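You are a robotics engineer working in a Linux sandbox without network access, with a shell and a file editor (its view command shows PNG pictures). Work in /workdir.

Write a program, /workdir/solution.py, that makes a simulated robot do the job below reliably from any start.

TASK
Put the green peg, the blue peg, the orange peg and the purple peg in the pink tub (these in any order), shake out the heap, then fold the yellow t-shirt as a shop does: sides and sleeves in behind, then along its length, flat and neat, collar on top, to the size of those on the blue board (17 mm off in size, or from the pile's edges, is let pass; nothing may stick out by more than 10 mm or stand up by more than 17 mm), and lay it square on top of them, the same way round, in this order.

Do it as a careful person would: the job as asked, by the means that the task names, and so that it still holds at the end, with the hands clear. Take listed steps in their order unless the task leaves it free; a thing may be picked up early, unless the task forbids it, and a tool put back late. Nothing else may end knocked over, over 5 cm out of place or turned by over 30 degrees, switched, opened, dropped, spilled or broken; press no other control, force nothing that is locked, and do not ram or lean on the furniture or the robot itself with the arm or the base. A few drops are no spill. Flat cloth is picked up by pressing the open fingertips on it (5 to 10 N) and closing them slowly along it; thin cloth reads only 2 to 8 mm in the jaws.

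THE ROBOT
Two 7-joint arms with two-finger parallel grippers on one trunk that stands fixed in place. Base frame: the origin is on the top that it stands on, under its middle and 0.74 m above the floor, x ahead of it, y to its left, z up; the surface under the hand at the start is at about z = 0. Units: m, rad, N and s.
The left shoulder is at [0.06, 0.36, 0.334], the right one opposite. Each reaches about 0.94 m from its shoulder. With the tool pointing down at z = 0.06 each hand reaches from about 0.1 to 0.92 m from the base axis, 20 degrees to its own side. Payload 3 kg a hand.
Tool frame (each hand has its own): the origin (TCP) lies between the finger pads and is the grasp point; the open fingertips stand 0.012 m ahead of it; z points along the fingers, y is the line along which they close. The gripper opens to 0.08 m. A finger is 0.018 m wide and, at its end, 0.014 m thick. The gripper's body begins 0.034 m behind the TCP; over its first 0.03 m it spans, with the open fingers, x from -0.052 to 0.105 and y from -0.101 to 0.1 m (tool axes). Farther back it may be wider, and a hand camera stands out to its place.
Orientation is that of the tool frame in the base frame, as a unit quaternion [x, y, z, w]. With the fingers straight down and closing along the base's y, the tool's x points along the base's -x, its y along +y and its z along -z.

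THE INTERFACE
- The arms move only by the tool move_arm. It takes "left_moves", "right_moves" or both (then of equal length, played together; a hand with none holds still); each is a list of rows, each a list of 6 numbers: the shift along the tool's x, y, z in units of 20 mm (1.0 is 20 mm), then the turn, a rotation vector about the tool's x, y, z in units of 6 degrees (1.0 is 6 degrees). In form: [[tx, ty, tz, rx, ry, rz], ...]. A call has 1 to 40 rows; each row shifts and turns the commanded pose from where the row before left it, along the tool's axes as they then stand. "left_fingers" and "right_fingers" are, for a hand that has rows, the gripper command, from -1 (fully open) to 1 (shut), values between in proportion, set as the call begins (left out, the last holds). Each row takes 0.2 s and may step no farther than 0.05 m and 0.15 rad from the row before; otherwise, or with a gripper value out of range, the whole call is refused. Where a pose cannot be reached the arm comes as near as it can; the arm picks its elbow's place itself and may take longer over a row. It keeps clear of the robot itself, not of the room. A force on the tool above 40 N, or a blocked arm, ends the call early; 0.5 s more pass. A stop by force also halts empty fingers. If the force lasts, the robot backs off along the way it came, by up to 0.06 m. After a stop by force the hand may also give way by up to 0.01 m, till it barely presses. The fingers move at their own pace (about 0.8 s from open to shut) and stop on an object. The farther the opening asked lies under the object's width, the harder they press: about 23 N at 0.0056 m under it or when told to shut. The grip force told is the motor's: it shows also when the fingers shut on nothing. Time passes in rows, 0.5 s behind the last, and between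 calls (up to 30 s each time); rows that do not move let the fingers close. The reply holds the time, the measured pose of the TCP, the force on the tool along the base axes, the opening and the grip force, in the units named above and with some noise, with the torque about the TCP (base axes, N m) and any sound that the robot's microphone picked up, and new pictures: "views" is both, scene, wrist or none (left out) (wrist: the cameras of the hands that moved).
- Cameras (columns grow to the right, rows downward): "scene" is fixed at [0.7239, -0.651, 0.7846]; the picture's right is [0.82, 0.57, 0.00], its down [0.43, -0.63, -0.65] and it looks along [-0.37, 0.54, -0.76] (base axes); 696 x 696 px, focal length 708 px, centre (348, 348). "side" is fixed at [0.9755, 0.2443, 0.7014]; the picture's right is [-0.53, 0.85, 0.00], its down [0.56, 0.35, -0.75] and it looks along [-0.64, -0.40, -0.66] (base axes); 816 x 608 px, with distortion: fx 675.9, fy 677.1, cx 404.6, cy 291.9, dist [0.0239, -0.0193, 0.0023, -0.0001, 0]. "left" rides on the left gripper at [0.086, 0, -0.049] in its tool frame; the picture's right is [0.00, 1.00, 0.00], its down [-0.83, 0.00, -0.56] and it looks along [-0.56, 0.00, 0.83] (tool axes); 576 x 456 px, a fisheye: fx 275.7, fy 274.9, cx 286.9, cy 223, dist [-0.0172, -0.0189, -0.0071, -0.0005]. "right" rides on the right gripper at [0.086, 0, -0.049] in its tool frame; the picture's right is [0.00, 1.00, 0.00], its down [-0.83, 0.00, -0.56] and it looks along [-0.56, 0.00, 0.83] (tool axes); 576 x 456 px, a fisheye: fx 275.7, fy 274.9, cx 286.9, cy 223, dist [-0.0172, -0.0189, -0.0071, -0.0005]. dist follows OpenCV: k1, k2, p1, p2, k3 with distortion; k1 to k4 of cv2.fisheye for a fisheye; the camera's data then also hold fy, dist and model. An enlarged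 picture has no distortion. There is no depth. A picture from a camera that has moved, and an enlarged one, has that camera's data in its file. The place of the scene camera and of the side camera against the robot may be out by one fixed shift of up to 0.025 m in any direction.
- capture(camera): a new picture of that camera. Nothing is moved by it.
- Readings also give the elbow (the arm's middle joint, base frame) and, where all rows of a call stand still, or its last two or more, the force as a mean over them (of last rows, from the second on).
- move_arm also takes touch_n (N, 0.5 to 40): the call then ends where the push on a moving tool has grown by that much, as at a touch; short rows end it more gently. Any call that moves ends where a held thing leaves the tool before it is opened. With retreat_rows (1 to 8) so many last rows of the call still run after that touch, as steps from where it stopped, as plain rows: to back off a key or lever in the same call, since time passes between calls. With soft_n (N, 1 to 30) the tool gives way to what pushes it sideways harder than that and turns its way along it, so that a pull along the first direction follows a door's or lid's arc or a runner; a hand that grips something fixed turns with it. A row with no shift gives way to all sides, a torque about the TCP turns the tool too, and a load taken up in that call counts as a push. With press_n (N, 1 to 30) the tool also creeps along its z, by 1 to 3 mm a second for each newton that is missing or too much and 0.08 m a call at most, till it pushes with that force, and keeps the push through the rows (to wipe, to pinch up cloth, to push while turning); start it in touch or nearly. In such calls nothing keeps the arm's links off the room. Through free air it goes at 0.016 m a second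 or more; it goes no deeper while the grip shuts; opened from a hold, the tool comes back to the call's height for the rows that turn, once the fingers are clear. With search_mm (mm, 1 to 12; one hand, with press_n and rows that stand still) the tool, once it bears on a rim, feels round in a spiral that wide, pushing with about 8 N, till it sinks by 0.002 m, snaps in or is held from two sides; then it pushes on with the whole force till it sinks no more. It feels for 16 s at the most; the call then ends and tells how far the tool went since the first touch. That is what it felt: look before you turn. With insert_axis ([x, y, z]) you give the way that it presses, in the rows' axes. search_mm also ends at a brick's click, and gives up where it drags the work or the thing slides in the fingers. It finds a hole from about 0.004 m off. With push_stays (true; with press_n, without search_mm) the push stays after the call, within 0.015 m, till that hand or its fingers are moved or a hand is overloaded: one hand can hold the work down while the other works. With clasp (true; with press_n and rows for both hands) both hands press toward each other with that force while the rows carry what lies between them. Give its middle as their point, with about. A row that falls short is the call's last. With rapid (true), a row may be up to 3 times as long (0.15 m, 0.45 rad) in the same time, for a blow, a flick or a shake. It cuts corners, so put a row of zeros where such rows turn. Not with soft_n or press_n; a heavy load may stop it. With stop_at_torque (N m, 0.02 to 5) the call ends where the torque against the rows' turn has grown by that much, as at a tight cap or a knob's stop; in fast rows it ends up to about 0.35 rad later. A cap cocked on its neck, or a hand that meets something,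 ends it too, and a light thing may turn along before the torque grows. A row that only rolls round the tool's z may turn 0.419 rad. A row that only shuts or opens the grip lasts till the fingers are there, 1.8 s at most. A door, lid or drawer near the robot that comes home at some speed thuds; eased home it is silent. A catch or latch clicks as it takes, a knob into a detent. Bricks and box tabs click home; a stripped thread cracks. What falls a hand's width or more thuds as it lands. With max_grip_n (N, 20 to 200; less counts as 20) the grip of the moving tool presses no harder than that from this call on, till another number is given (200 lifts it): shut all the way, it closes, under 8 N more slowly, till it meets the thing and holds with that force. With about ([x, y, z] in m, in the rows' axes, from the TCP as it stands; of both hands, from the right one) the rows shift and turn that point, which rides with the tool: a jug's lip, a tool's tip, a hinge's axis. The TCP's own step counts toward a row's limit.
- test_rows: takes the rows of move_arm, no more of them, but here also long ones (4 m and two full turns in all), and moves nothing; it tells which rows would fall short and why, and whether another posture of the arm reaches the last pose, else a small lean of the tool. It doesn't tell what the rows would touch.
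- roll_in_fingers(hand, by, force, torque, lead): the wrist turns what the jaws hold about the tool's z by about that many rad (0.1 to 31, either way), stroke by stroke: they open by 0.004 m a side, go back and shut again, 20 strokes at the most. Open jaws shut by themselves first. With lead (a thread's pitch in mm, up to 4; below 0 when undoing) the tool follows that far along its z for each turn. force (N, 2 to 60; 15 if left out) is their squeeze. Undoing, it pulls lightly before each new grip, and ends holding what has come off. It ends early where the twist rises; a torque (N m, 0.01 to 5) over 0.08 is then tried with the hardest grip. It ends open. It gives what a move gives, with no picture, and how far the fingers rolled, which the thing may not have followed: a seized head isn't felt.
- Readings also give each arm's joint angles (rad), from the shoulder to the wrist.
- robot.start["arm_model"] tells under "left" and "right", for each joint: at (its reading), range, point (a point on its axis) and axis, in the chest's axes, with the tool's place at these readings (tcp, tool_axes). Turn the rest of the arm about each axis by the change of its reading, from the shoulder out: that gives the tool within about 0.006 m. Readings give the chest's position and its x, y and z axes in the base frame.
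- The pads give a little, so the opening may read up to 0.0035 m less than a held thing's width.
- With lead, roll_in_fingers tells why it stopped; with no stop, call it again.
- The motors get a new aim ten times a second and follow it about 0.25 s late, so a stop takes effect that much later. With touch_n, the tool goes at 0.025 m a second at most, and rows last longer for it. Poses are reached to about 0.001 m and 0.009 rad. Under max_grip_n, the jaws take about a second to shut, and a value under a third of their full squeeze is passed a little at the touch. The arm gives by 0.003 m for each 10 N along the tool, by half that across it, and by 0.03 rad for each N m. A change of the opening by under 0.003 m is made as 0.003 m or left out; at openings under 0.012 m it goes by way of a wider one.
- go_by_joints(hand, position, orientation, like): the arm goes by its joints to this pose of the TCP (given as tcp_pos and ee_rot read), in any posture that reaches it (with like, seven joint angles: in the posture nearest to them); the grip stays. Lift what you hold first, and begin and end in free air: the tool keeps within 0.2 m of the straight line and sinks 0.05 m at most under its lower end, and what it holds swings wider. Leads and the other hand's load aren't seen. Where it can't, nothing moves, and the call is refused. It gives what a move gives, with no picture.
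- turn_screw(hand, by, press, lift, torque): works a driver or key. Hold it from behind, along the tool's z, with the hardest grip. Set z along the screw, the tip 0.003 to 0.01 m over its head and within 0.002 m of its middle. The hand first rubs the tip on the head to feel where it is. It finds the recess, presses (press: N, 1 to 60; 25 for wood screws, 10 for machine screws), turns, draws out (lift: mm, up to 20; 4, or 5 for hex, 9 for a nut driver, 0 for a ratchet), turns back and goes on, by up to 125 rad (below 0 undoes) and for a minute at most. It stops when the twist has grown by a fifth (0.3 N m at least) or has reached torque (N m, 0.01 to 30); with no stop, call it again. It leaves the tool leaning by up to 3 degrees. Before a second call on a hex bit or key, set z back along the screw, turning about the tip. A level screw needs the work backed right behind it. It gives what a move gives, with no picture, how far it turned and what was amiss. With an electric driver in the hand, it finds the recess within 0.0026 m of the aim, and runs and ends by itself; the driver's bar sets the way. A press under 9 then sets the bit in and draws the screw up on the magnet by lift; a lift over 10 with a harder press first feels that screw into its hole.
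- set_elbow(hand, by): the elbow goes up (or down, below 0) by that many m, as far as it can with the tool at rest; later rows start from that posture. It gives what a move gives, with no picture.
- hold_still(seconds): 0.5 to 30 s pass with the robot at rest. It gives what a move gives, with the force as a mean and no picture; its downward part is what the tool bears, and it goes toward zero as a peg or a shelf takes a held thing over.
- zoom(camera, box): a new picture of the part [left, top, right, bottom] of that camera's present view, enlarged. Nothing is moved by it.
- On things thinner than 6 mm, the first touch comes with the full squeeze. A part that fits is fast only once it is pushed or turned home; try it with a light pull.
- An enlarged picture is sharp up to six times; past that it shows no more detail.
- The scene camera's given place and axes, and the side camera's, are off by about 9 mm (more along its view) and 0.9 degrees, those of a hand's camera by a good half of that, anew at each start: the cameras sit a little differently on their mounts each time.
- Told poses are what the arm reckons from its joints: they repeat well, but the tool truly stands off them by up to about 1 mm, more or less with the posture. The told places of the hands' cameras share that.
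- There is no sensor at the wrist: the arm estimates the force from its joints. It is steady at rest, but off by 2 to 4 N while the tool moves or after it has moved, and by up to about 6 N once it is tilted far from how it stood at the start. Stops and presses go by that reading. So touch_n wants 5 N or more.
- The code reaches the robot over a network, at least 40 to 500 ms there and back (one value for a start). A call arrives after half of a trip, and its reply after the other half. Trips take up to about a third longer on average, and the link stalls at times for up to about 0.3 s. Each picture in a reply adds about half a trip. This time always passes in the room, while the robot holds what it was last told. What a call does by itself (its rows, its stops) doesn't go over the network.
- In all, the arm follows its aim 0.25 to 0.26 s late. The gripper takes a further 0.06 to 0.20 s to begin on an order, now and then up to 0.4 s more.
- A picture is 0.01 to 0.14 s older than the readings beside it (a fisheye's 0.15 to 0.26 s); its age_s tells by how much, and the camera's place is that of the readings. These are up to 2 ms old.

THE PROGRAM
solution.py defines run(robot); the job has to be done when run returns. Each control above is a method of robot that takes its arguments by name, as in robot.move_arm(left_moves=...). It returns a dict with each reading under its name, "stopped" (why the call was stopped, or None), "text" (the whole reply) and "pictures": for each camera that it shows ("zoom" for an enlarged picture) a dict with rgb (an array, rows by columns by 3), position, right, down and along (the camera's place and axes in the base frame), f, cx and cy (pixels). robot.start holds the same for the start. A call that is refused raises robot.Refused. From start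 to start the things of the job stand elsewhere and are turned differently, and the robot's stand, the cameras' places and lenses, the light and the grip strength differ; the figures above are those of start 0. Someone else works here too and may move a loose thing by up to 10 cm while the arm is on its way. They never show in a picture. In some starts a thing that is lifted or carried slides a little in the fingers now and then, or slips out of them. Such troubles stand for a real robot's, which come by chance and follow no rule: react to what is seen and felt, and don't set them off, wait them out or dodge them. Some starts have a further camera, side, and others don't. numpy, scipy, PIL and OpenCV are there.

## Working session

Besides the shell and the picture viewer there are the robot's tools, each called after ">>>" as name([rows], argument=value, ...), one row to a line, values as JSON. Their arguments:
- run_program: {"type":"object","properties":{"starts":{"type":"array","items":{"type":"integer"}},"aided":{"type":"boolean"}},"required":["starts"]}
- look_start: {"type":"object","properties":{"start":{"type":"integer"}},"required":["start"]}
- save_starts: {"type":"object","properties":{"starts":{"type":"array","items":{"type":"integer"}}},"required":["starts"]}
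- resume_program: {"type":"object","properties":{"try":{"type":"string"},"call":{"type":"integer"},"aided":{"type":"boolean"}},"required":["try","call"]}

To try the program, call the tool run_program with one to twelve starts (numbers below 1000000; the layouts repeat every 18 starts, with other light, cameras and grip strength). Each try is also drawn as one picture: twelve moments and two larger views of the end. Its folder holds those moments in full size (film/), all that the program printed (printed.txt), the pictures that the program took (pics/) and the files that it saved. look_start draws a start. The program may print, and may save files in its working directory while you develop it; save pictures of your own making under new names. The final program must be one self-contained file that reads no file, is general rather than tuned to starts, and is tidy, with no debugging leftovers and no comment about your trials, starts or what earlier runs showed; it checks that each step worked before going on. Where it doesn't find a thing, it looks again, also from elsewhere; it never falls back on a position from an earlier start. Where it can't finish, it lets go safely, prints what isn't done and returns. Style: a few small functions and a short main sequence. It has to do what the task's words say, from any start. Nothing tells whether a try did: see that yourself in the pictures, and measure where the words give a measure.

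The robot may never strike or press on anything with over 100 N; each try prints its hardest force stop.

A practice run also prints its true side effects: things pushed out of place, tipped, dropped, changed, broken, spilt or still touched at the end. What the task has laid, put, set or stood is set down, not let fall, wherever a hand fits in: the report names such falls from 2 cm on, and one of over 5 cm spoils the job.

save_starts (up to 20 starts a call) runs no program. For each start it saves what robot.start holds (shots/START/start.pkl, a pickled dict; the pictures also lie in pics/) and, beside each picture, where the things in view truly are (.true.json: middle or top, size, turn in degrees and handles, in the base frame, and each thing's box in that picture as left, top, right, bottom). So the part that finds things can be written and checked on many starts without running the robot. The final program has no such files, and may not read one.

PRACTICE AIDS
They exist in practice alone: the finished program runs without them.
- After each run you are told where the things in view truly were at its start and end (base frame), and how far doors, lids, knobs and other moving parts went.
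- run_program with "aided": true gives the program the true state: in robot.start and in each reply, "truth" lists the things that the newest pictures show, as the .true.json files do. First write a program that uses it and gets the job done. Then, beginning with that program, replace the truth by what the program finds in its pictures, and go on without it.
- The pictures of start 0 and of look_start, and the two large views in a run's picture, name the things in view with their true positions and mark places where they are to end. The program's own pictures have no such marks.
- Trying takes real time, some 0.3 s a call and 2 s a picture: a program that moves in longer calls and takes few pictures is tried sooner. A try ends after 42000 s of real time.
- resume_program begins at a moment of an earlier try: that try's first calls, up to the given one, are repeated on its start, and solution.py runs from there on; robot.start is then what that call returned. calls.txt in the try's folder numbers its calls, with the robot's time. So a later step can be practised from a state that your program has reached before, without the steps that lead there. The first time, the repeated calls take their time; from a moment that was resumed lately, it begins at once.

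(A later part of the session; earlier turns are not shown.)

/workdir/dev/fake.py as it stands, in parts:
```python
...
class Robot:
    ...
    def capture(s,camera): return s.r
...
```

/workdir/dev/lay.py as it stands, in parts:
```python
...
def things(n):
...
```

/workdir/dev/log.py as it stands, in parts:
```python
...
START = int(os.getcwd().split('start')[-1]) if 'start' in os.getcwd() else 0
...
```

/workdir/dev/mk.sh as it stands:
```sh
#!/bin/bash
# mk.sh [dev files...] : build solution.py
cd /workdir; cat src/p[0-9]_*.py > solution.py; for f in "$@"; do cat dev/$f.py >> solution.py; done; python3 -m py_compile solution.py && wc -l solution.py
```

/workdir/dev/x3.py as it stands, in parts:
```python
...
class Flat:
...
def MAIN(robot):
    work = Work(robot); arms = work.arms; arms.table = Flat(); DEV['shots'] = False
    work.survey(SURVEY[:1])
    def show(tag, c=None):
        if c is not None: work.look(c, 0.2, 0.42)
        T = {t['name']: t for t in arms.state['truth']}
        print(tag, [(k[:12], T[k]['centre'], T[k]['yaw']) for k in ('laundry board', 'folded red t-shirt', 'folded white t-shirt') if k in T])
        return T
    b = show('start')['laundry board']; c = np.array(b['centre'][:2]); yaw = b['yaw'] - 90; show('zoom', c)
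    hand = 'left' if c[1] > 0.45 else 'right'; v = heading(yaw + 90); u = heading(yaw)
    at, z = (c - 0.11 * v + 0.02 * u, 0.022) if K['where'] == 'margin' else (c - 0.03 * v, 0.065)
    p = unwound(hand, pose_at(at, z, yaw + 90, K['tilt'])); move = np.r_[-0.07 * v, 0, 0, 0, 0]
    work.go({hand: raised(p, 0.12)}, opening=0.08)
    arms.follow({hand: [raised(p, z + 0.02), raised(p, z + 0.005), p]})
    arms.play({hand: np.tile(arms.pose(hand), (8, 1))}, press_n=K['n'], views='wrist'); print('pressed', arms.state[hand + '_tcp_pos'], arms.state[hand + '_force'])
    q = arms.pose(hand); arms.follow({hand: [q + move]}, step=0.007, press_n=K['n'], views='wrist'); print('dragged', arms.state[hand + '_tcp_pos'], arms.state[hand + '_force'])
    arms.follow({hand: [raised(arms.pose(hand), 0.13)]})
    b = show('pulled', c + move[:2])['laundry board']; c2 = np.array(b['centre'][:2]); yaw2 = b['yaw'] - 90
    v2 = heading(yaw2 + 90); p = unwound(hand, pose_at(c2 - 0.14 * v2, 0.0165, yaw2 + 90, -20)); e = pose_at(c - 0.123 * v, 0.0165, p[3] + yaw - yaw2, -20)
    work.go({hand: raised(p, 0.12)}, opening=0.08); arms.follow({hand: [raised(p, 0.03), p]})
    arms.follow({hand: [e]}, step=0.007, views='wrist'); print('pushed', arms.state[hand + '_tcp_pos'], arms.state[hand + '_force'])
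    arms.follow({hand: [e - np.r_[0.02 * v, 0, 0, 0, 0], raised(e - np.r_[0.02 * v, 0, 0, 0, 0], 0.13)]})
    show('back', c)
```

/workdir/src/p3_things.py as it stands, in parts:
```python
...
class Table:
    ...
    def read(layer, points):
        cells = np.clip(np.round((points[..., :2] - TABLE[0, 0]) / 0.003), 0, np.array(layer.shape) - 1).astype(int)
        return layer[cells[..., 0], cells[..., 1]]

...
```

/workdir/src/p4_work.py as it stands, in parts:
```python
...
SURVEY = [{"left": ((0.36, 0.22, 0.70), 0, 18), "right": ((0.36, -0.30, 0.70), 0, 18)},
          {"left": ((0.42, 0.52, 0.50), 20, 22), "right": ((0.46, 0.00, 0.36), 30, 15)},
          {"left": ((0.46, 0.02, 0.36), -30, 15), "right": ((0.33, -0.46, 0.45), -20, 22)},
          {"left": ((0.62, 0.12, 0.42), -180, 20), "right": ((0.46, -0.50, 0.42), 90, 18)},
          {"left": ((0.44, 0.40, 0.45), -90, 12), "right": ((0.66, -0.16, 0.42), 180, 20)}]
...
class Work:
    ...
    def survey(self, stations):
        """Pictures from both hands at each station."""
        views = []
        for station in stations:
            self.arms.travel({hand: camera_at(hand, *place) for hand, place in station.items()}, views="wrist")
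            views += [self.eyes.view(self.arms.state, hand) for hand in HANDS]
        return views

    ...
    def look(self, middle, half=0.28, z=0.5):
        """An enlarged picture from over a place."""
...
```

```bash
cd /workdir; cat src/p3_things.py src/p4_work.py src/p5_pegs.py
```

```text
# ---------------------------------------------------------------- the things on the table

def covered(views, grid, z, *colours):
    """The cells where some view shows one of the colours."""
    return np.any([opened(view.shows(grid, z, *colours) == 1, 1) for view in views], 0)


def agreed(views, grid, heights, *colours):
    """The cells that are seen, and where no view shows anything but these colours at any of the heights."""
    seen = np.array([view.shows(grid, z, *colours) for view in views for z in heights])
    return (seen == 1).any(0) & (seen != 0).all(0)


def inside(grid, middle, size, yaw):
    return (abs((grid - middle) @ heading(np.array([yaw, yaw + 90])).T) < np.asarray(size) / 2).all(-1)


def hull(mask):
    return cv2.fillConvexPoly(np.zeros(mask.shape, "u1"), cv2.convexHull(cv2.findNonZero(mask.astype("u1"))), 1) > 0


class Table:
    """Where cloth may lie, and how high things stand."""

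    def __init__(self, views, underside):
        self.underside = underside
        seen = np.array([view.shows(TABLE, 0, "table", "yellow") for view in views])
        top = inside(TABLE, *box_round(TABLE[blobs(opened((seen == 1).sum(0) > 0.4 * (seen >= 0).sum(0), 4))[0]]))
        bare = closed(covered(views, TABLE, 0, "table", "yellow") & top, 5)
        tall = opened(~bare & ~covered(views, TABLE, 0.045, "table", "yellow") & top, 6)
        self.room = (ndimage.distance_transform_edt(bare) - ndimage.distance_transform_edt(~bare)) * 0.003
        self.height = 0.062 * (cv2.dilate(tall.astype("u1"), disc(3)) > 0)

    def mark(self, pile):
        self.height[inside(TABLE, pile.middle, pile.size + 0.07, pile.yaw)] = 0.008
        self.height[inside(TABLE, pile.middle, pile.size + 0.02, pile.yaw)] = pile.top

    @staticmethod
    def read(layer, points):
        cells = np.clip(np.round((points[..., :2] - TABLE[0, 0]) / 0.003), 0, np.array(layer.shape) - 1).astype(int)
        return layer[cells[..., 0], cells[..., 1]]

    def headroom(self, poses):
        """How far a gripper's body stays over what is under it."""
        points = on_tool(poses, self.underside)
        return (points[..., 2] - self.read(self.height, points)).min(1)


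def find_tub(views, grid=TABLE):
    """The tub's middle and the bearing of a side."""
    for blob in blobs(opened(closed(covered(views, grid, 0.03, "pink"), 2), 4), 500)[:1]:
        near = grid_about(grid[blob].mean(0), 0.13)
        layers = [view.shows(near, z, "pink") for view in views for z in (0.012, 0.052)]
        outlines = [blobs(opened(closed(layer == 1, 2), 3), 1500)[:1]
                    for layer in layers if not np.isnan(layer[norm(near - near[65, 65]) < 0.08]).any()]
        outlines = [hull(found[0]) for found in outlines if found]
        if outlines:
            body = np.mean(outlines, 0) > 0.8
            if body.any():
                middle, size, yaw = box_round(near[body])
                if 0.085 < size[1] and size[0] < 0.135:
                    return middle, yaw
    return None


class Pile:
    """The folded shirts: middle, size (length, width), top, and the bearing from collar to fold."""

    top = 0.052

    def __init__(self, views):
        boards = [box_round(TABLE[blob]) for blob in blobs(closed(covered(views, TABLE, 0.008, "board"), 5), 500)]
        boards = [board for board in boards if 0.22 < board[1][0] < 0.32 and 0.18 < board[1][1] < 0.27]
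        if not boards:
            raise Trouble("the blue board isn't in sight")
        middle, size, yaw = boards[0]
        grid = grid_about(middle, size / 2 + 0.01, yaw)
        views = [view for view in views if not np.isnan(view.shows(grid, 0.04, "table")).any()]
        if not views:
            raise Trouble("the pile isn't in full view")
        view = min(views, key=lambda view: norm(view.mount()[0][:2] - middle) - 0.2 * ("dist" not in view.picture))
        shirts = blobs(opened(view.shows(grid, 0.04, "table", "board") == 0, 5))[0]
        spread = grid[shirts] @ heading(np.array([yaw, yaw + 90])).T
        low, high = np.percentile(spread, [0.3, 99.7], 0)
        self.middle, self.size = (low + high) / 2 @ heading(np.array([yaw, yaw + 90])), high - low
        face = view.sample(view.grey, grid_about(self.middle, self.size / 2 * [0.8, 0.6], yaw), 0.048)
        seams = np.nan_to_num(cv2.GaussianBlur(face, (0, 0), 1) - cv2.GaussianBlur(face, (0, 0), 4)) ** 2
        first, last = seams[:len(seams) // 3].mean(), seams[-len(seams) // 3:].mean()
        self.yaw = wrap(yaw if first > last else yaw + 180)


# ---------------------------------------------------------------- the workplace

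TILTS = np.array([[0, 0, 0, 0, pitch, roll] for pitch in range(-35, 36, 5) for roll in range(-40, 41, 10)], float)
SURVEY = [{"left": ((0.36, 0.22, 0.70), 0, 18), "right": ((0.36, -0.30, 0.70), 0, 18)},
          {"left": ((0.42, 0.52, 0.50), 20, 22), "right": ((0.46, 0.00, 0.36), 30, 15)},
          {"left": ((0.46, 0.02, 0.36), -30, 15), "right": ((0.33, -0.46, 0.45), -20, 22)},
          {"left": ((0.62, 0.12, 0.42), -180, 20), "right": ((0.46, -0.50, 0.42), 90, 18)},
          {"left": ((0.44, 0.40, 0.45), -90, 12), "right": ((0.66, -0.16, 0.42), 180, 20)}]


def tilted(table, ways, upright, spare):
    """Tilt each waypoint as little as lets the arms reach it and keep clear; also gives what margin is missing.

    The waypoints numbered in upright keep their roll, so that both fingertips meet the table."""
    ways, worst = {hand: np.array(way) for hand, way in ways.items()}, 0.0
    last = dict.fromkeys(ways, 0.0)
    for i in range(len(next(iter(ways.values())))):
        tilts = TILTS[TILTS[:, 5] == 0] if i in upright else TILTS
        poses, lack, effort = {}, {}, {}
        for hand, way in ways.items():
            options = way[i] + tilts
            level = [other for other in way[max(i - 1, 0):i + 2] if other[2] == way[i, 2] and norm(other[:2] - way[i, :2]) < 0.06]
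            room = [table.headroom(np.c_[np.tile(other[:3], (len(tilts), 1)), options[:, 3:]]) - 0.002 for other in level]
            missing = np.min([reach_margin(hand, options) - spare, body_margin(options) - spare, *room], 0).clip(None, 0)
            cost = 2e-5 * (norm(tilts) + 0.5 * norm(tilts - last[hand]) + norm(tilts) ** 2 / 40)
            best = np.argsort(cost - missing)[:50]
            poses[hand], lack[hand], effort[hand] = options[best], missing[best], cost[best]
        picks = dict(zip(ways, np.indices([len(p) for p in poses.values()]).reshape(len(ways), -1)))
        missing = sum(lack[hand][picks[hand]] for hand in ways)
        if len(ways) == 2:
            missing = missing + (arms_apart(poses, True)[picks["left"], picks["right"]] - 0.028 - spare).clip(None, 0)
        best = np.argmin(sum(effort[hand][picks[hand]] for hand in ways) - missing)
        worst = min(worst, missing[best])
        for hand, way in ways.items():
            last[hand] = poses[hand][picks[hand][best]] - way[i]
            way[i] += last[hand]
    return ways, -worst


def fitted(table, ways, upright=(), spare=0.0):
    """The best way round for each hand, and the tilts, for waypoints that fix only the line of closing."""
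    plans = []
    for flips in itertools.product((0, 1), repeat=len(ways)):
        turned = {}
        for (hand, way), flip in zip(ways.items(), flips):
            way = np.array(way) * ([1, 1, 1, 1, -1, -1] if flip else 1) + [0, 0, 0, 180 * flip, 0, 0]
            way[:, 3] -= 360 * np.round(wrist_turn(hand, way).mean() / 360)
            turned[hand] = way
        plan, lack = tilted(table, turned, upright, spare)
        strain = sum(norm(plan[hand] - turned[hand]).mean() + 0.03 * abs(wrist_turn(hand, plan[hand])).max() for hand in ways)
        plans.append((lack + 1e-4 * strain, plan))
    return min(plans, key=lambda entry: entry[0])[::-1]


def best_hand(table, way):
    """The hand that follows a way with the most to spare."""
    return min(HANDS, key=lambda hand: fitted(table, {hand: way}, (0,), 0.03)[1])


class Work:
    """The arms, the cameras, and what is known of the table."""

    def __init__(self, robot):
        self.robot, self.arms, self.eyes = robot, Arms(robot), Eyes()

    @property
    def table(self):
        return self.arms.table

    def survey(self, stations):
        """Pictures from both hands at each station."""
        views = []
        for station in stations:
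            self.arms.travel({hand: camera_at(hand, *place) for hand, place in station.items()}, views="wrist")
            views += [self.eyes.view(self.arms.state, hand) for hand in HANDS]
        return views

    def go(self, goals, **options):
        """Take these hands to their goals, and the other one out of the way."""
        self.arms.travel({**PARK, **goals}, **options)

    def look(self, middle, half=0.28, z=0.5):
        """An enlarged picture from over a place."""
        hand = min(HANDS, key=lambda hand: abs(norm(middle - SHOULDER[hand][:2]) - 0.45))
        out = bearing(middle - SHOULDER[hand][:2])
        poses = np.array([camera_at(hand, np.r_[middle + 0.03 * heading(out + turn), z], out + turn)
                          for turn in (0, -30, 30, -60, 60, -90, 90)])
        pose = poses[np.argmax(np.minimum(reach_margin(hand, poses), body_margin(poses)).clip(None, 0.02))]
        self.go({hand: pose}, views="wrist")
        view = self.eyes.view(self.arms.state, hand)
        rim = view.pixels(np.c_[middle + half * heading(np.arange(0, 360, 15)), np.zeros(24)])
        rim = rim[rim[:, 0] > 0]
        box = [*np.floor(rim.min(0)).astype(int).tolist(), *np.ceil(rim.max(0)).astype(int).tolist()]
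        return View(self.eyes, hand, self.robot.zoom(camera=hand, box=box)["pictures"]["zoom"], view.tool)

    def let_go(self):
        """Set what the hands hold down on a free place near by, open them, and raise them."""
        arms = self.arms
        for hand in HANDS:
            pose = arms.pose(hand)
            if self.table and arms.opening(hand) > 0.0012 and arms.state[hand + "_grip_force"] > 5:
                free = TABLE[self.table.room > 0.07]
                pose = pose_at(free[np.argmin(norm(free - pose[:2]))], max(pose[2], 0.1), pose[3])
                arms.follow({hand: [raised(arms.pose(hand), pose[2]), pose, raised(pose, 0.06)]})
                arms.follow({hand: [raised(pose, 0.019)]}, touch_n=8)
            arms.follow({hand: [arms.pose(hand)]}, opening=0.04)
            arms.follow({hand: [raised(arms.pose(hand), max(arms.pose(hand)[2], TRAVEL_Z))]})

    def approach(self, ways, upright, opening):
        """Fit ways to the room, go to their beginning, and make sure that the arms can follow them."""
        tried = []
        for spare in (0, 0.012, 0.025):
            plan = fitted(self.table, ways, upright, spare)[0]
            try:
                self.go({hand: way[0] for hand, way in plan.items()}, opening=opening)
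            except Trouble:
                continue
            tried.append((self.arms.shortfall(plan), plan))
            if tried[-1][0] < 0.004:
                return plan
        shortfall, plan = min(tried, key=lambda entry: entry[0], default=(1, None))
        if shortfall > 0.03:
            raise Trouble("there is no room for the hands")
        self.go({hand: way[0] for hand, way in plan.items()}, opening=opening)
        return plan


# ---------------------------------------------------------------- the pegs

PEGS = ("green", "blue", "orange", "purple")


def sightings_of(views, colour):
    """The sightings (view, middle, bearing) of a peg at the place that most views agree on."""
    found = [(view, *peg) for view in views for peg in pegs_in(view, colour, TABLE)]
    groups = [[other for other in found if norm(other[1] - one[1]) < 0.03] for one in reversed(found)]
    return max(groups, key=len, default=[])


def loose_pegs(views):
    """Middle and bearing of each peg on the table, from the nearest view."""
    seen = {colour: sightings_of(views, colour) for colour in PEGS}
    return {colour: min(found, key=lambda s: norm(s[0].mount()[0][:2] - s[1]))[1:] for colour, found in seen.items() if found}


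def peg_ways(work, peg, tub, slot):
    """For the hand that does it best: over the peg, at it, up, over the tub, and in it."""
    (middle, along), (centre, side) = peg, tub
    across = side + 45 + 90 * (slot // 2)
    place, plans = centre + heading(across) * (0.016, -0.016)[slot % 2], []
    for hand, turn in itertools.product(HANDS, (0, -180)):
        yaw = along + (across - 90 - along) % 180 + turn
        way = [pose_at(middle, z, along) for z in (0.09, 0.018, 0.11)] + [pose_at(place, z, yaw) for z in (0.14, (0.03, 0.042)[slot // 2])]
        plan, lack = fitted(work.table, {hand: way}, upright=(0, 1, 4))
        plans.append((lack + 1e-5 * abs(yaw - along), hand, plan[hand]))
    return min(plans, key=lambda entry: entry[0])[1:]


def take_peg(work, colour, peg, tub, slot):
    """Look at a peg from close by and pick it up; gives the hand and its way."""
    arms = work.arms
    for looks in range(4):
        hand, way = peg_ways(work, peg, tub, slot)
        if looks and norm(arms.pose(hand)[:3] - way[0][:3]) < 0.012:
            break
        work.go({hand: way[0]}, opening=0.04, views="wrist")
        found = pegs_in(work.eyes.view(arms.state, hand), colour, grid_about(peg[0], 0.17))
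        if not found:
            raise Trouble(f"the {colour} peg has gone from its place")
        peg = found[0]
    arms.follow({hand: [way[0], raised(way[1], 0.04)]})
    arms.follow({hand: [way[1]]}, touch_n=10)
    if arms.pose(hand)[2] > way[1, 2] + 0.006:
        raise Trouble(f"something is in the way of the {colour} peg")
    if not 0.012 < arms.shut([hand])[0] < 0.024:
        raise Trouble(f"the {colour} peg isn't in the fingers")
    arms.follow({hand: [way[2]]})
    return hand, way


def tub_under(work, hand, over, tub):
    """Look at the tub from over its place, from higher up if it isn't there."""
    for ahead, z in ((0.07, 0.16), (0.1, 0.32), (0.03, 0.42)):
        pose = pose_at(tub[0] + ahead * heading(over[3]), z, *over[3:])
        pose = tilted(work.table, {hand: [pose]}, (), 0)[0][hand][0]
        work.arms.follow({hand: [pose, pose]}, views="wrist")
        seen = find_tub([work.eyes.view(work.arms.state, hand)], grid_about(tub[0], 0.25))
        if seen:
            return seen[0], tub[1] + wrap(4 * (seen[1] - tub[1])) / 4
    raise Trouble("the tub has gone from its place")


def put_peg(work, colour, peg, tub, slot):
    """Move one peg into the tub; gives where the tub was seen."""
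    arms = work.arms
    hand, way = take_peg(work, colour, peg, tub, slot)
    seen = tub_under(work, hand, way[3], tub)
    place = way[4] + [*(seen[0] - tub[0]), 0, seen[1] - tub[1], 0, 0]
    arms.follow({hand: [raised(place, 0.1), raised(place, 0.08)]})
    if arms.opening(hand) < 0.012:
        raise Trouble(f"the {colour} peg has slipped out")
    arms.follow({hand: [place]}, touch_n=8)
    if arms.pose(hand)[2] > 0.06:
        raise Trouble("the tub has gone from its place")
    arms.follow({hand: [arms.pose(hand)]}, opening=arms.opening(hand) + 0.008)
    arms.follow({hand: [raised(place, TRAVEL_Z)]})
    return seen


def put_pegs_away(work):
    """Put the pegs in the tub; gives the last views of the table."""
    views = work.survey(SURVEY)
    work.eyes.calibrate([(view, colour, middle) for colour in PEGS for view, middle, _ in sightings_of(views, colour)])
    placed, loose = set(), loose_pegs(views)
    for _ in range(5):
        work.arms.table, tub = Table(views, UNDERSIDE), find_tub(views)
        for colour, peg in loose.items() if tub else ():
            try:
                tub = put_peg(work, colour, peg, tub, len(placed))
                placed.add(colour)
            except Trouble as trouble:
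                print(f"Looking again: {trouble}.")
                work.let_go()
                break
        views = work.survey(SURVEY[2::-1] if len(placed) == len(PEGS) else SURVEY[::-1])
        loose = loose_pegs(views)
        placed -= set(loose)
        if not loose:
            break
    return views
```

```bash
cd /workdir; cat src/p6_cloth.py; cat dev/lay.py
```

```text
# ---------------------------------------------------------------- handling cloth

ARMS_SPAN = 0.39
PINCH_Z = 0.0135
K = dict(len_gap=0.055, len_bite=0.016, len_z=0.033, roll=20, bite=0.035, gap=0.045, lean=50)


def cloth_in(view, grid, z=0.004):
    """The yellow shirt on a grid, its print included."""
    found = blobs(opened(view.shows(grid, z, "yellow") == 1, 1), 1500)
    if not found:
        raise Trouble("the shirt isn't in sight")
    return ndimage.binary_fill_holes(closed(found[0], 3))


class Outline:
    """The shirt's outline, measured along an axis from collar to hem and across it to the left."""

    def __init__(self, view, middle, yaw, z=0.004):
        self.view, self.z, self.yaw = view, z, yaw
        grid = grid_about(middle, 0.32, yaw)
        self.points = grid[cloth_in(view, grid, z)]
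        self.middle = self.points.mean(0)
        self.turn_to(yaw)

    def turn_to(self, yaw):
        self.yaw, self.axes = yaw, heading(np.array([yaw, yaw + 90]))
        self.along, self.across = self.axes @ self.points.T

    def place(self, along, across):
        return np.array([along, across]) @ self.axes

    def ends(self, across, width=0.012):
        """Where the cloth begins and ends along the axis, on a line beside it."""
        band = self.along[abs(self.across - across) < width / 2]
        if len(band) == 0:
            raise Trouble("the shirt isn't where it was laid")
        return np.array([band.min(), band.max()])

    def sides(self, first, last):
        """Stations along the axis, and the right and left edges there."""
        stations = np.arange(first, last, 0.01)
        bands = [self.across[abs(self.along - station) < 0.003] for station in stations]
        if min(map(len, bands)) == 0:
            raise Trouble("the shirt isn't where it was laid")
        return stations, np.array([[band.min(), band.max()] for band in bands])

    def square_up(self, near, far, weights=(0.5, 0.5)):
        """Turn the axis along the side edges between two distances from the hem; gives the edges."""
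        for turn in (True, True, False):
            hem = np.percentile(self.along, 99)
            stations, edges = self.sides(hem - far, hem - near)
            if turn:
                self.turn_to(self.yaw + np.degrees(np.arctan(np.polyfit(stations, edges @ weights, 1)[0])))
        return np.median(edges, 0)

    def tip(self, yaw, radius=0.035):
        """The middle of the cloth round its farthest point in a direction."""
        farthest = self.points[np.argmax(self.points @ heading(yaw))]
        return self.points[norm(self.points - farthest) < radius].mean(0)


def holds_cloth(arms, hand):
    return 0.0015 < arms.opening(hand) < 0.03


def check_hold(arms, hands):
    if not all(holds_cloth(arms, hand) for hand in hands):
        raise Trouble("the cloth isn't in the fingers")


def pinch(work, ways, gap, press=False):
    """Pinch the cloth at each way's first waypoint; gives the rest of the ways, fitted to the room."""
    arms = work.arms
    ways = work.approach({hand: [raised(way[0], way[0][2] + 0.1), *way] for hand, way in ways.items()}, (1,), gap)
    for way in ways.values():
        way[1, 2] += 0.012 * (np.cos(np.radians(way[1, 4])) - 1) + 0.009 * abs(np.sin(np.radians(way[1, 4])))
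    arms.follow({hand: [way[1] + [0, 0, rise, 0, 0, 0] for rise in (0.03, 0.012, 0.004, 0)] for hand, way in ways.items()})
    if press:
        arms.play({hand: np.tile(arms.pose(hand), (8, 1)) for hand in ways}, press_n=8)
        arms.shut(ways, max_grip_n=25, press_n=8)
    else:
        arms.shut(ways, 0.0015, max_grip_n=25)
    check_hold(arms, ways)
    return part(ways, 2)


def lay_down(arms, ways, opening=0.016):
    """Follow the ways to the third last waypoint, open there, and stroke the held edge flat on the way out."""
    arms.follow(part(ways, 0, -2), step=0.04)
    check_hold(arms, ways)
    arms.follow(part(ways, -3, -2), opening=opening)
    arms.follow(part(ways, -2, -1), step=0.012)
    arms.follow({hand: [way[-2] + [0, 0, 0.03, 0, 0, 0], way[-1]] for hand, way in ways.items()})


def leaning(yaw, toward, lean):
    """Yaw, pitch and roll of a hand whose body leans toward a bearing."""
    return np.r_[yaw, lean * heading(yaw - toward)]


def laying(end, travel, drop, yaw, z, lean=25.0, floor=0.0):
    """Waypoints that lay cloth which hangs by drop so that the fingers finish at end, stroke it, and rise."""
    way = [pose_at(end - heading(travel) * (h - z), floor + h, yaw) for h in np.linspace(drop, 0.06, 3 if drop > 0.2 else 2)]
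    beyond, tilt = end + 0.045 * heading(travel), leaning(yaw, travel, lean)
    return way + [pose_at(end, floor + z, *tilt), pose_at(beyond, floor + z, *tilt), pose_at(beyond, floor + 0.12, yaw)]


def near(yaw, other):
    """The same line of closing, counted nearest to another."""
    return other + wrap(2 * (yaw - other)) / 2


def shake(arms, yaw):
    """Flick what hangs between the hands to and fro."""
    offsets = [np.r_[out * heading(yaw), up, 0, 0, 0] for out, up in
               ((0.055, 0.045), (-0.045, 0), (0.055, 0.045), (-0.045, 0), (0.035, 0.04), (0, 0), (0, 0), (0, 0))]
    arms.play({hand: arms.pose(hand) + offsets for hand in HANDS}, rapid=True)
    check_hold(arms, HANDS)


# ---------------------------------------------------------------- shaking out

SIDES = {"left": 1, "right": -1}
# A t-shirt's rough outline, from the middle of its hem, and where the hands will work on it.
SHIRT = np.array([[along, side * across] for side in (1, -1) for along, across in
                  [(0, 0), (0, 0.08), (0, 0.156), (-0.06, 0.156), (-0.12, 0.156), (-0.18, 0.156), (-0.27, 0.2),
                   (-0.33, 0.2), (-0.39, 0.125), (-0.44, 0.055), (-0.15, 0.06), (-0.3, 0.08)]])
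STANCES = [((-0.44, 0.14, 0.5), (-0.44, -0.14, 0.5)), ((0, 0.14, 0.02), (0, -0.14, 0.02)),
           ((0, 0.09, 0.02), (-0.395, 0.09, 0.02)), ((0, -0.09, 0.02), (-0.395, -0.09, 0.02))]


def choose_site(table):
    """The hem's middle and the axis of the place with the most room for the flat shirt, in reach of both hands."""
    hems, best = TABLE[::3, ::3][table.room[::3, ::3] > 0.01], []
    for yaw in range(-10, 91, 5):
        axes = heading(np.array([yaw, yaw + 90]))
        score = table.read(table.room, hems[:, None] + SHIRT @ axes).min(1).clip(None, 0.06)
        top = np.argsort(-score)[:400]
        for stance in STANCES:
            poses = {hand: np.c_[hems[top] + place[:2] @ axes, np.tile([place[2], 0, 0, 0], (len(top), 1))]
                     for hand, place in zip(HANDS, np.array(stance))}
            for hand, pose in poses.items():
                pose[:, 3] = bearing(pose[:, :2] - SHOULDER[hand][:2]) + WRIST_MIDDLE[hand]
                score[top] = np.min([score[top], reach_margin(hand, pose) + 0.03, norm(pose[:, :2]) - 0.15], 0)
            score[top] = np.minimum(score[top], arms_apart(poses) + 0.03)
        best.append((score[top].max(), yaw, hems[top[score[top].argmax()]]))
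    return max(best, key=lambda entry: entry[0])[:0:-1]


def pull_out(work, heap):
    """Draw the heap's end toward the left hand; gives where the heap's middle and its long axis then lie."""
    yaw = bearing(np.linalg.eigh(np.cov(heap.points.T))[1][:, 1])
    yaw = near(yaw, bearing(SHOULDER["left"][:2] - heap.middle))
    tip = heap.tip(yaw)
    ends = grid_about(tip, 0.3, cell=0.01).reshape(-1, 2)
    ends = ends[(abs(norm(ends - tip) - 0.24) < 0.02) & (norm(ends - heap.tip(yaw + 180)) > 0.35)]
    score = [work.table.read(work.table.room, tip + (ends - tip) * share) - 0.05 for share in (0.5, 0.75, 1)]
    for hand in HANDS:
        out = norm(ends - SHOULDER[hand][:2])
        score += [0.76 - out, out - 0.27]
    end = ends[np.argmax(np.min(score, 0))]
    drawn = yaw + wrap(bearing(end - heap.middle) - yaw)
    way = [pose_at(tip, PINCH_Z, yaw), pose_at(tip, 0.06, yaw), pose_at((tip + end) / 2, 0.12, (yaw + drawn) / 2),
           pose_at(end - 0.03 * heading(drawn), 0.06, drawn), pose_at(end, 0.024, drawn),
           pose_at(end + 0.03 * heading(drawn), 0.024, drawn), pose_at(end + 0.03 * heading(drawn), 0.12, drawn)]
    lay_down(work.arms, pinch(work, {best_hand(work.table, way): way}, 0.05), 0.04)
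    return (end + heap.tip(yaw + 180)) / 2, bearing(end - heap.tip(yaw + 180))


def spread(work, drawn, hem, yaw):
    """Lift the shirt by its two ends, stretch it, shake it, and lay it down toward the robot."""
    arms, ways, across = work.arms, {}, heading(yaw + 90)
    for hand, side in SIDES.items():
        tip = drawn.tip(drawn.yaw + 90 - 90 * side)
        start = yaw + 90 + wrap(drawn.yaw - yaw - 90)
        line = hem + side * across * ARMS_SPAN / 2
        held = line - side * across * 0.03 - 0.2 * heading(yaw)
        ways[hand] = [pose_at(tip, PINCH_Z, start), pose_at(tip, 0.2, start), pose_at(0.7 * tip + 0.3 * held, 0.45, 0.7 * start + 0.3 * (yaw + 90)),
                      pose_at(held, 0.46, yaw + 90), *laying(line - 0.31 * heading(yaw), yaw + 180, 0.37, yaw + 90, 0.04, 0)]
        for pose in ways[hand][-3:]:
            pose[:2] = hem + side * 0.165 * across - 0.31 * heading(yaw)
    ways = pinch(work, ways, 0.05)
    arms.follow(part(ways, 0, 3))
    check_hold(arms, HANDS)
    arms.follow({hand: [way[2] + np.r_[SIDES[hand] * 0.08 * across, 0, 0, 0, 0]] for hand, way in ways.items()}, step=0.01, touch_n=5)
    span = (arms.pose("left") - arms.pose("right"))[:2] @ across - 0.015
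    for hand, way in ways.items():
        way[2:-4, :2] += np.outer(SIDES[hand] * span / 2 - (way[2:-4, :2] - hem) @ across, across)
    arms.follow(part(ways, 2, 3))
    shake(arms, yaw)
    lay_down(arms, part(ways, 3), 0.06)


def lay_flat(work, shirt, hem, yaw):
    """Lift the shirt by its hem's corners, shake it, and lay it out with the collar toward the robot."""
    arms, ways, grips = work.arms, {}, {}
    edges = shirt.square_up(0.02, 0.14)
    for hand, side in SIDES.items():
        across = edges[(side + 1) // 2] - side * 0.014
        grips[hand] = shirt.place(shirt.ends(across - side * 0.008)[1] - 0.0035, across)
    span = norm(grips["left"] - grips["right"]) - 0.003
    for hand, side in SIDES.items():
        end = hem + side * heading(yaw + 90) * span / 2 - 0.026 * heading(yaw)
        ways[hand] = [pose_at(grips[hand], PINCH_Z, shirt.yaw + 90), pose_at(grips[hand] - 0.12 * shirt.axes[0], 0.25, shirt.yaw + 90),
                      pose_at(end - 0.22 * heading(yaw), 0.5, yaw + 90), *laying(end, yaw, 0.47, yaw + 90, 0.023)]
    ways = pinch(work, ways, 0.045)
    arms.follow(part(ways, 0, 2))
    shake(arms, yaw)
    lay_down(arms, part(ways, 2))


# ---------------------------------------------------------------- folding

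def under_ways(grips, outward, drop, yaw, gap, z, shift=0.0, pinch_z=PINCH_Z):
    """Ways that lift the cloth on a line, so that what lies beyond it hangs, and lay it back with that part underneath."""
    return {hand: [pose_at(grip, pinch_z, yaw), pose_at(grip - 0.015 * heading(outward), 0.06, yaw),
                   *laying(grip + (shift + 0.003 - gap / 2) * heading(outward), outward, drop, yaw, z)]
            for hand, grip in grips.items()}


def side_ways(shirt, side, at_hem, at_shoulder, shift=0.0):
    """Ways that fold a side in behind, on the line through two places across the shirt."""
    grips = {"left": shirt.place(shirt.ends(at_hem)[1] - 0.014, at_hem),
             "right": shirt.place(shirt.ends(at_shoulder)[0] + 0.02, at_shoulder)}
    return under_ways(grips, shirt.yaw + 90 * side, 0.16, shirt.yaw, 0.055, 0.026, shift)


def fold_first_side(work, shirt):
    """Fold the side that has more room, and draw the shirt that way if the other needs it; gives the side."""
    middle, options = shirt.square_up(0.03, 0.2).mean(), []
    for shift, side in itertools.product(np.arange(0, 0.045, 0.01), (1, -1)):
        first = side_ways(shirt, side, middle + side * 0.084, middle + side * 0.09, shift)
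        second = side_ways(shirt, -side, middle - side * 0.084, middle - side * 0.09)
        second = {hand: [way[0] + np.r_[side * (shift - 0.005) * shirt.axes[1], 0, 0, 0, 0]] for hand, way in second.items()}
        options.append((max(fitted(work.table, ways, (0,))[1] for ways in (first, second)) + 0.02 * shift, side, first))
        if options[-1][0] < 0.004:
            break
    _, side, ways = min(options, key=lambda option: option[0])
    lay_down(work.arms, pinch(work, ways, 0.055))
    return side


def fold_second_side(work, shirt, side):
    """Fold the other side to the pile's width."""
    done = (1 - side) // 2
    shirt.square_up(0.01, 0.4, np.eye(2)[done])
    hem = np.percentile(shirt.along, 99)
    at_hem, at_shoulder = (np.median(shirt.sides(hem - far, hem - far + 0.04)[1][:, done]) for far in (0.05, 0.4))
    lay_down(work.arms, pinch(work, side_ways(shirt, side, at_hem + side * 0.174, at_shoulder + side * 0.184), 0.055))


def fold_length(work, strip, length):
    """Fold what lies more than a length from the collar in behind, farther out where the arms need that."""
    line = np.percentile(strip.along, 0.02) + length
    edges = np.median(strip.sides(line - 0.02, line + 0.02)[1], 0)
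    grips = {"left": strip.place(line, edges[1] - K["len_bite"]), "right": strip.place(line, edges[0] + K["len_bite"])}
    options = []
    for shift in (0.01, 0.06, 0.11, 0.16):
        ways = under_ways(grips, strip.yaw, length + 0.035, strip.yaw + 90, K["len_gap"], K["len_z"], shift, 0.026)
        for hand, side in SIDES.items():
            ways[hand] = np.array(ways[hand]) + np.r_[0, 0, 0, 0, leaning(strip.yaw + 90, strip.yaw + 90 * side, 17)[1:]]
            ways[hand][2:4, :2] -= 0.015 * strip.axes[0]
        options.append((fitted(work.table, ways, (0,))[1] + 0.01 * shift, ways))
        if options[-1][0] < 0.006:
            break
    ways = min(options, key=lambda option: option[0])[1]
    lay_down(work.arms, pinch(work, ways, K["len_gap"], press=True), 0.022)
    return np.mean([way[-3, :2] for way in ways.values()], 0) - 0.09 * strip.axes[0]


def stack(work, packet, pile):
    """Lift the folded shirt by the middle of its fold and lay it on the pile."""
    across = np.median(packet.sides(*np.percentile(packet.along, [30, 90]))[1].mean(1))
    collar, fold = np.percentile(packet.along, 0.02), packet.ends(across)[1]
    grip, yaw = packet.place(fold - K["bite"] + K["gap"] / 2, across), packet.yaw + wrap(pile.yaw - packet.yaw) + 90
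    end = pile.middle + ((fold - collar) / 2 - 0.025) * heading(pile.yaw)
    lay = laying(end, pile.yaw, fold - collar + 0.01, yaw, 0.034, K["lean"], pile.top)
    for pose, share in zip(lay, (0.4, 0.5, 0.8)):
        pose[3:] = leaning(yaw, pile.yaw, share * K["lean"])
    for pose in lay[:2]:
        pose[:2] -= 0.015 * heading(pile.yaw)
    way = [pose_at(grip, 0.036 - 0.0003 * K["roll"], *leaning(packet.yaw + 90, packet.yaw, K["roll"])),
           pose_at(grip - 0.04 * packet.axes[0], 0.1, packet.yaw + 90), pose_at(grip - 0.16 * packet.axes[0], 0.33, packet.yaw + 90),
           pose_at(lay[0][:2] + 0.05 * packet.axes[0] - 0.1 * packet.axes[1], 0.33, yaw), raised(lay[0], 0.32), *lay]
    lay_down(work.arms, pinch(work, {best_hand(work.table, way): way}, K["gap"], press=True), 0.028)


def do_shirt(work, views):
    work.arms.table = Table(views, np.vstack([UNDERSIDE, FINGERS]))
    pile = Pile(views)
    work.table.mark(pile)
    hem, yaw = choose_site(work.table)
    middle = TABLE[blobs(covered(views, TABLE, 0.02, "yellow"))[0]].mean(0)
    middle, line = pull_out(work, Outline(work.look(middle, 0.2, 0.45), middle, 0))
    spread(work, Outline(work.look(middle), middle, line), hem, yaw)
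    middle = hem - 0.22 * heading(yaw)
    lay_flat(work, Outline(work.look(middle), middle, yaw), hem, yaw)
    shirt = Outline(work.look(middle), middle, yaw)
    side = fold_first_side(work, shirt)
    shirt = Outline(work.look(middle), middle, shirt.yaw)
    fold_second_side(work, shirt, -side)
    strip = Outline(work.look(middle), middle, shirt.yaw)
    strip.square_up(0.03, 0.38)
    middle = fold_length(work, strip, 0.23)
    pile = Pile(views + [work.look(pile.middle, 0.2, 0.42)])
    packet = Outline(work.look(middle, 0.2, 0.42), middle, strip.yaw, 0.01)
    packet.square_up(0.02, 0.17)
    stack(work, packet, pile)
    work.look(pile.middle, 0.2, 0.42)


def run(robot):
    work = Work(robot)
    do_shirt(work, put_pegs_away(work))
import json,glob,numpy as np,cv2,pickle
def things(n):
    d={}
    for f in glob.glob(f'/workdir/shots/{n}/pics/*.true.json'):
        for t in json.load(open(f))['things']: d[t['name']]=t
    for f in glob.glob('/workdir/runs/004_start*/survey.pkl'):
        if int(f.split('start')[1].split('/')[0])%18==n:
            for r in pickle.load(open(f,'rb')):
                for t in r['truth']: d[t['name']]=t
    return d
def rect(t):
    a=np.radians(t['yaw']); e=np.array([np.cos(a),np.sin(a)]); f=np.array([-e[1],e[0]]); c=np.array(t['centre'][:2]); s=t['size']
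    return np.array([c+e*s[0]/2*i+f*s[1]/2*j for i,j in((1,1),(1,-1),(-1,-1),(-1,1))])
if __name__=='__main__':
    uv=lambda p:np.array([p[...,0]+p[...,1],p[...,1]-p[...,0]]).T/2**.5
    for n in range(18):
        T=things(n); s=f'{n:2d}'
        if n==5: continue
        for k in('pink tub','washing basin','laundry board'):
            if k not in T: s+=f' | {k[-5:]} ?'; continue
            q=uv(rect(T[k])); two=q[np.argsort(q[:,1])][(slice(0,2) if k[0]=='l' else slice(2,4))]; two=two[np.argsort(two[:,0])]
            s+=f" | {k[-5:]} "+' '.join(f'({a:.3f},{b:.3f})' for a,b in two)
        print(s)
```

```bash
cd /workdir
python3 - <<'E'
import sys; sys.path.insert(0,'dev')
from lay import things
for n in range(18):
    T=things(n)
    b=T.get('laundry board'); 
    print(n, b and (b['centre'],b['yaw'],b['size']), [ (k[:10],T[k]['centre'][:2]) for k in ('pink tub','washing basin','yellow t-shirt') if k in T])
print(list(things(0)))
E
```

```text
0 ([0.266, 0.258, 0.004], 133.0, [0.22, 0.26, 0.008]) [('pink tub', [0.553, -0.319]), ('washing ba', [0.765, -0.215]), ('yellow t-s', [0.464, -0.528])]
1 None [('pink tub', [0.568, -0.321]), ('washing ba', [0.732, -0.226]), ('yellow t-s', [0.485, -0.524])]
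2 None [('pink tub', [0.584, -0.331]), ('yellow t-s', [0.521, -0.531])]
3 ([0.172, 0.154, 0.004], 118.0, [0.22, 0.26, 0.008]) [('pink tub', [0.489, -0.373]), ('washing ba', [0.679, -0.221]), ('yellow t-s', [0.453, -0.627])]
4 ([0.178, 0.135, 0.004], 120.0, [0.22, 0.26, 0.008]) [('pink tub', [0.527, -0.421]), ('washing ba', [0.687, -0.283]), ('yellow t-s', [0.427, -0.616])]
5 None [('pink tub', [0.366, -0.13]), ('washing ba', [0.584, -0.163]), ('yellow t-s', [0.194, -0.167])]
6 None [('pink tub', [0.553, -0.306]), ('washing ba', [0.736, -0.202]), ('yellow t-s', [0.525, -0.53])]
7 None [('pink tub', [0.55, -0.322]), ('yellow t-s', [0.499, -0.512])]
8 ([0.174, 0.151, 0.004], 116.0, [0.22, 0.26, 0.008]) [('pink tub', [0.528, -0.419]), ('washing ba', [0.732, -0.313]), ('yellow t-s', [0.464, -0.606])]
9 None [('pink tub', [0.568, -0.315]), ('washing ba', [0.729, -0.18]), ('yellow t-s', [0.499, -0.551])]
10 None [('pink tub', [0.548, -0.318]), ('yellow t-s', [0.487, -0.534])]
11 ([0.218, 0.205, 0.004], 160.0, [0.22, 0.26, 0.008]) [('pink tub', [0.564, -0.328]), ('washing ba', [0.726, -0.218]), ('yellow t-s', [0.49, -0.533])]
12 ([0.237, 0.199, 0.004], 131.0, [0.22, 0.26, 0.008]) [('pink tub', [0.595, -0.343]), ('washing ba', [0.737, -0.17]), ('yellow t-s', [0.51, -0.508])]
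13 ([0.241, 0.234, 0.004], 160.0, [0.22, 0.26, 0.008]) [('pink tub', [0.561, -0.334]), ('washing ba', [0.726, -0.208]), ('yellow t-s', [0.498, -0.54])]
14 None [('pink tub', [0.494, -0.379]), ('washing ba', [0.692, -0.261]), ('yellow t-s', [0.437, -0.622])]
15 None [('pink tub', [0.558, -0.326]), ('yellow t-s', [0.518, -0.57])]
16 None [('pink tub', [0.587, -0.328]), ('yellow t-s', [0.49, -0.551])]
17 ([0.206, 0.199, 0.004], 112.0, [0.22, 0.26, 0.008]) [('pink tub', [0.569, -0.323]), ('yellow t-s', [0.51, -0.549])]
['green peg', 'tub', 'blue peg', 'orange peg', 'purple peg', 'yellow t-shirt', 'pink tub', 'washing basin', 'folded white t-shirt', 'folded red t-shirt', 'laundry board']
```

```bash
cd /workdir; python3 - <<'E'
s=open('dev/x3.py').read()
s=s.replace("""    work.survey(SURVEY[:1])
""","""    work.survey(SURVEY[:1]); C0 = {0: (0.266, 0.258), 2: (0.23, 0.206), 3: (0.172, 0.154), 5: (0.545, 0.562), 6: (0.268, 0.242), 9: (0.263, 0.276)}[START % 18]
""")
s=s.replace("""        return T
""","""        if 'laundry board' not in T: T['laundry board'] = T['folded red t-shirt'] if 'folded red t-shirt' in T else T['folded white t-shirt']
        return T
""")
s=s.replace("b = show('start')['laundry board']; c = np.array(b['centre'][:2]); yaw = b['yaw'] - 90; show('zoom', c)","b = show('start', np.array(C0))['laundry board']; c = np.array(b['centre'][:2]); yaw = b['yaw'] - 90")
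s=s.replace("if c is not None: work.look(c, 0.2, 0.42)","""if c is not None:
            work.look(c, 0.2, 0.42); T0 = arms.state['truth']; arms.state['truth'] = T0 + work.robot.capture(camera='scene').get('truth', [])""")
open('dev/x3.py','w').write(s)
E
dev/mk.sh log x3
```

```text
1112 solution.py
```

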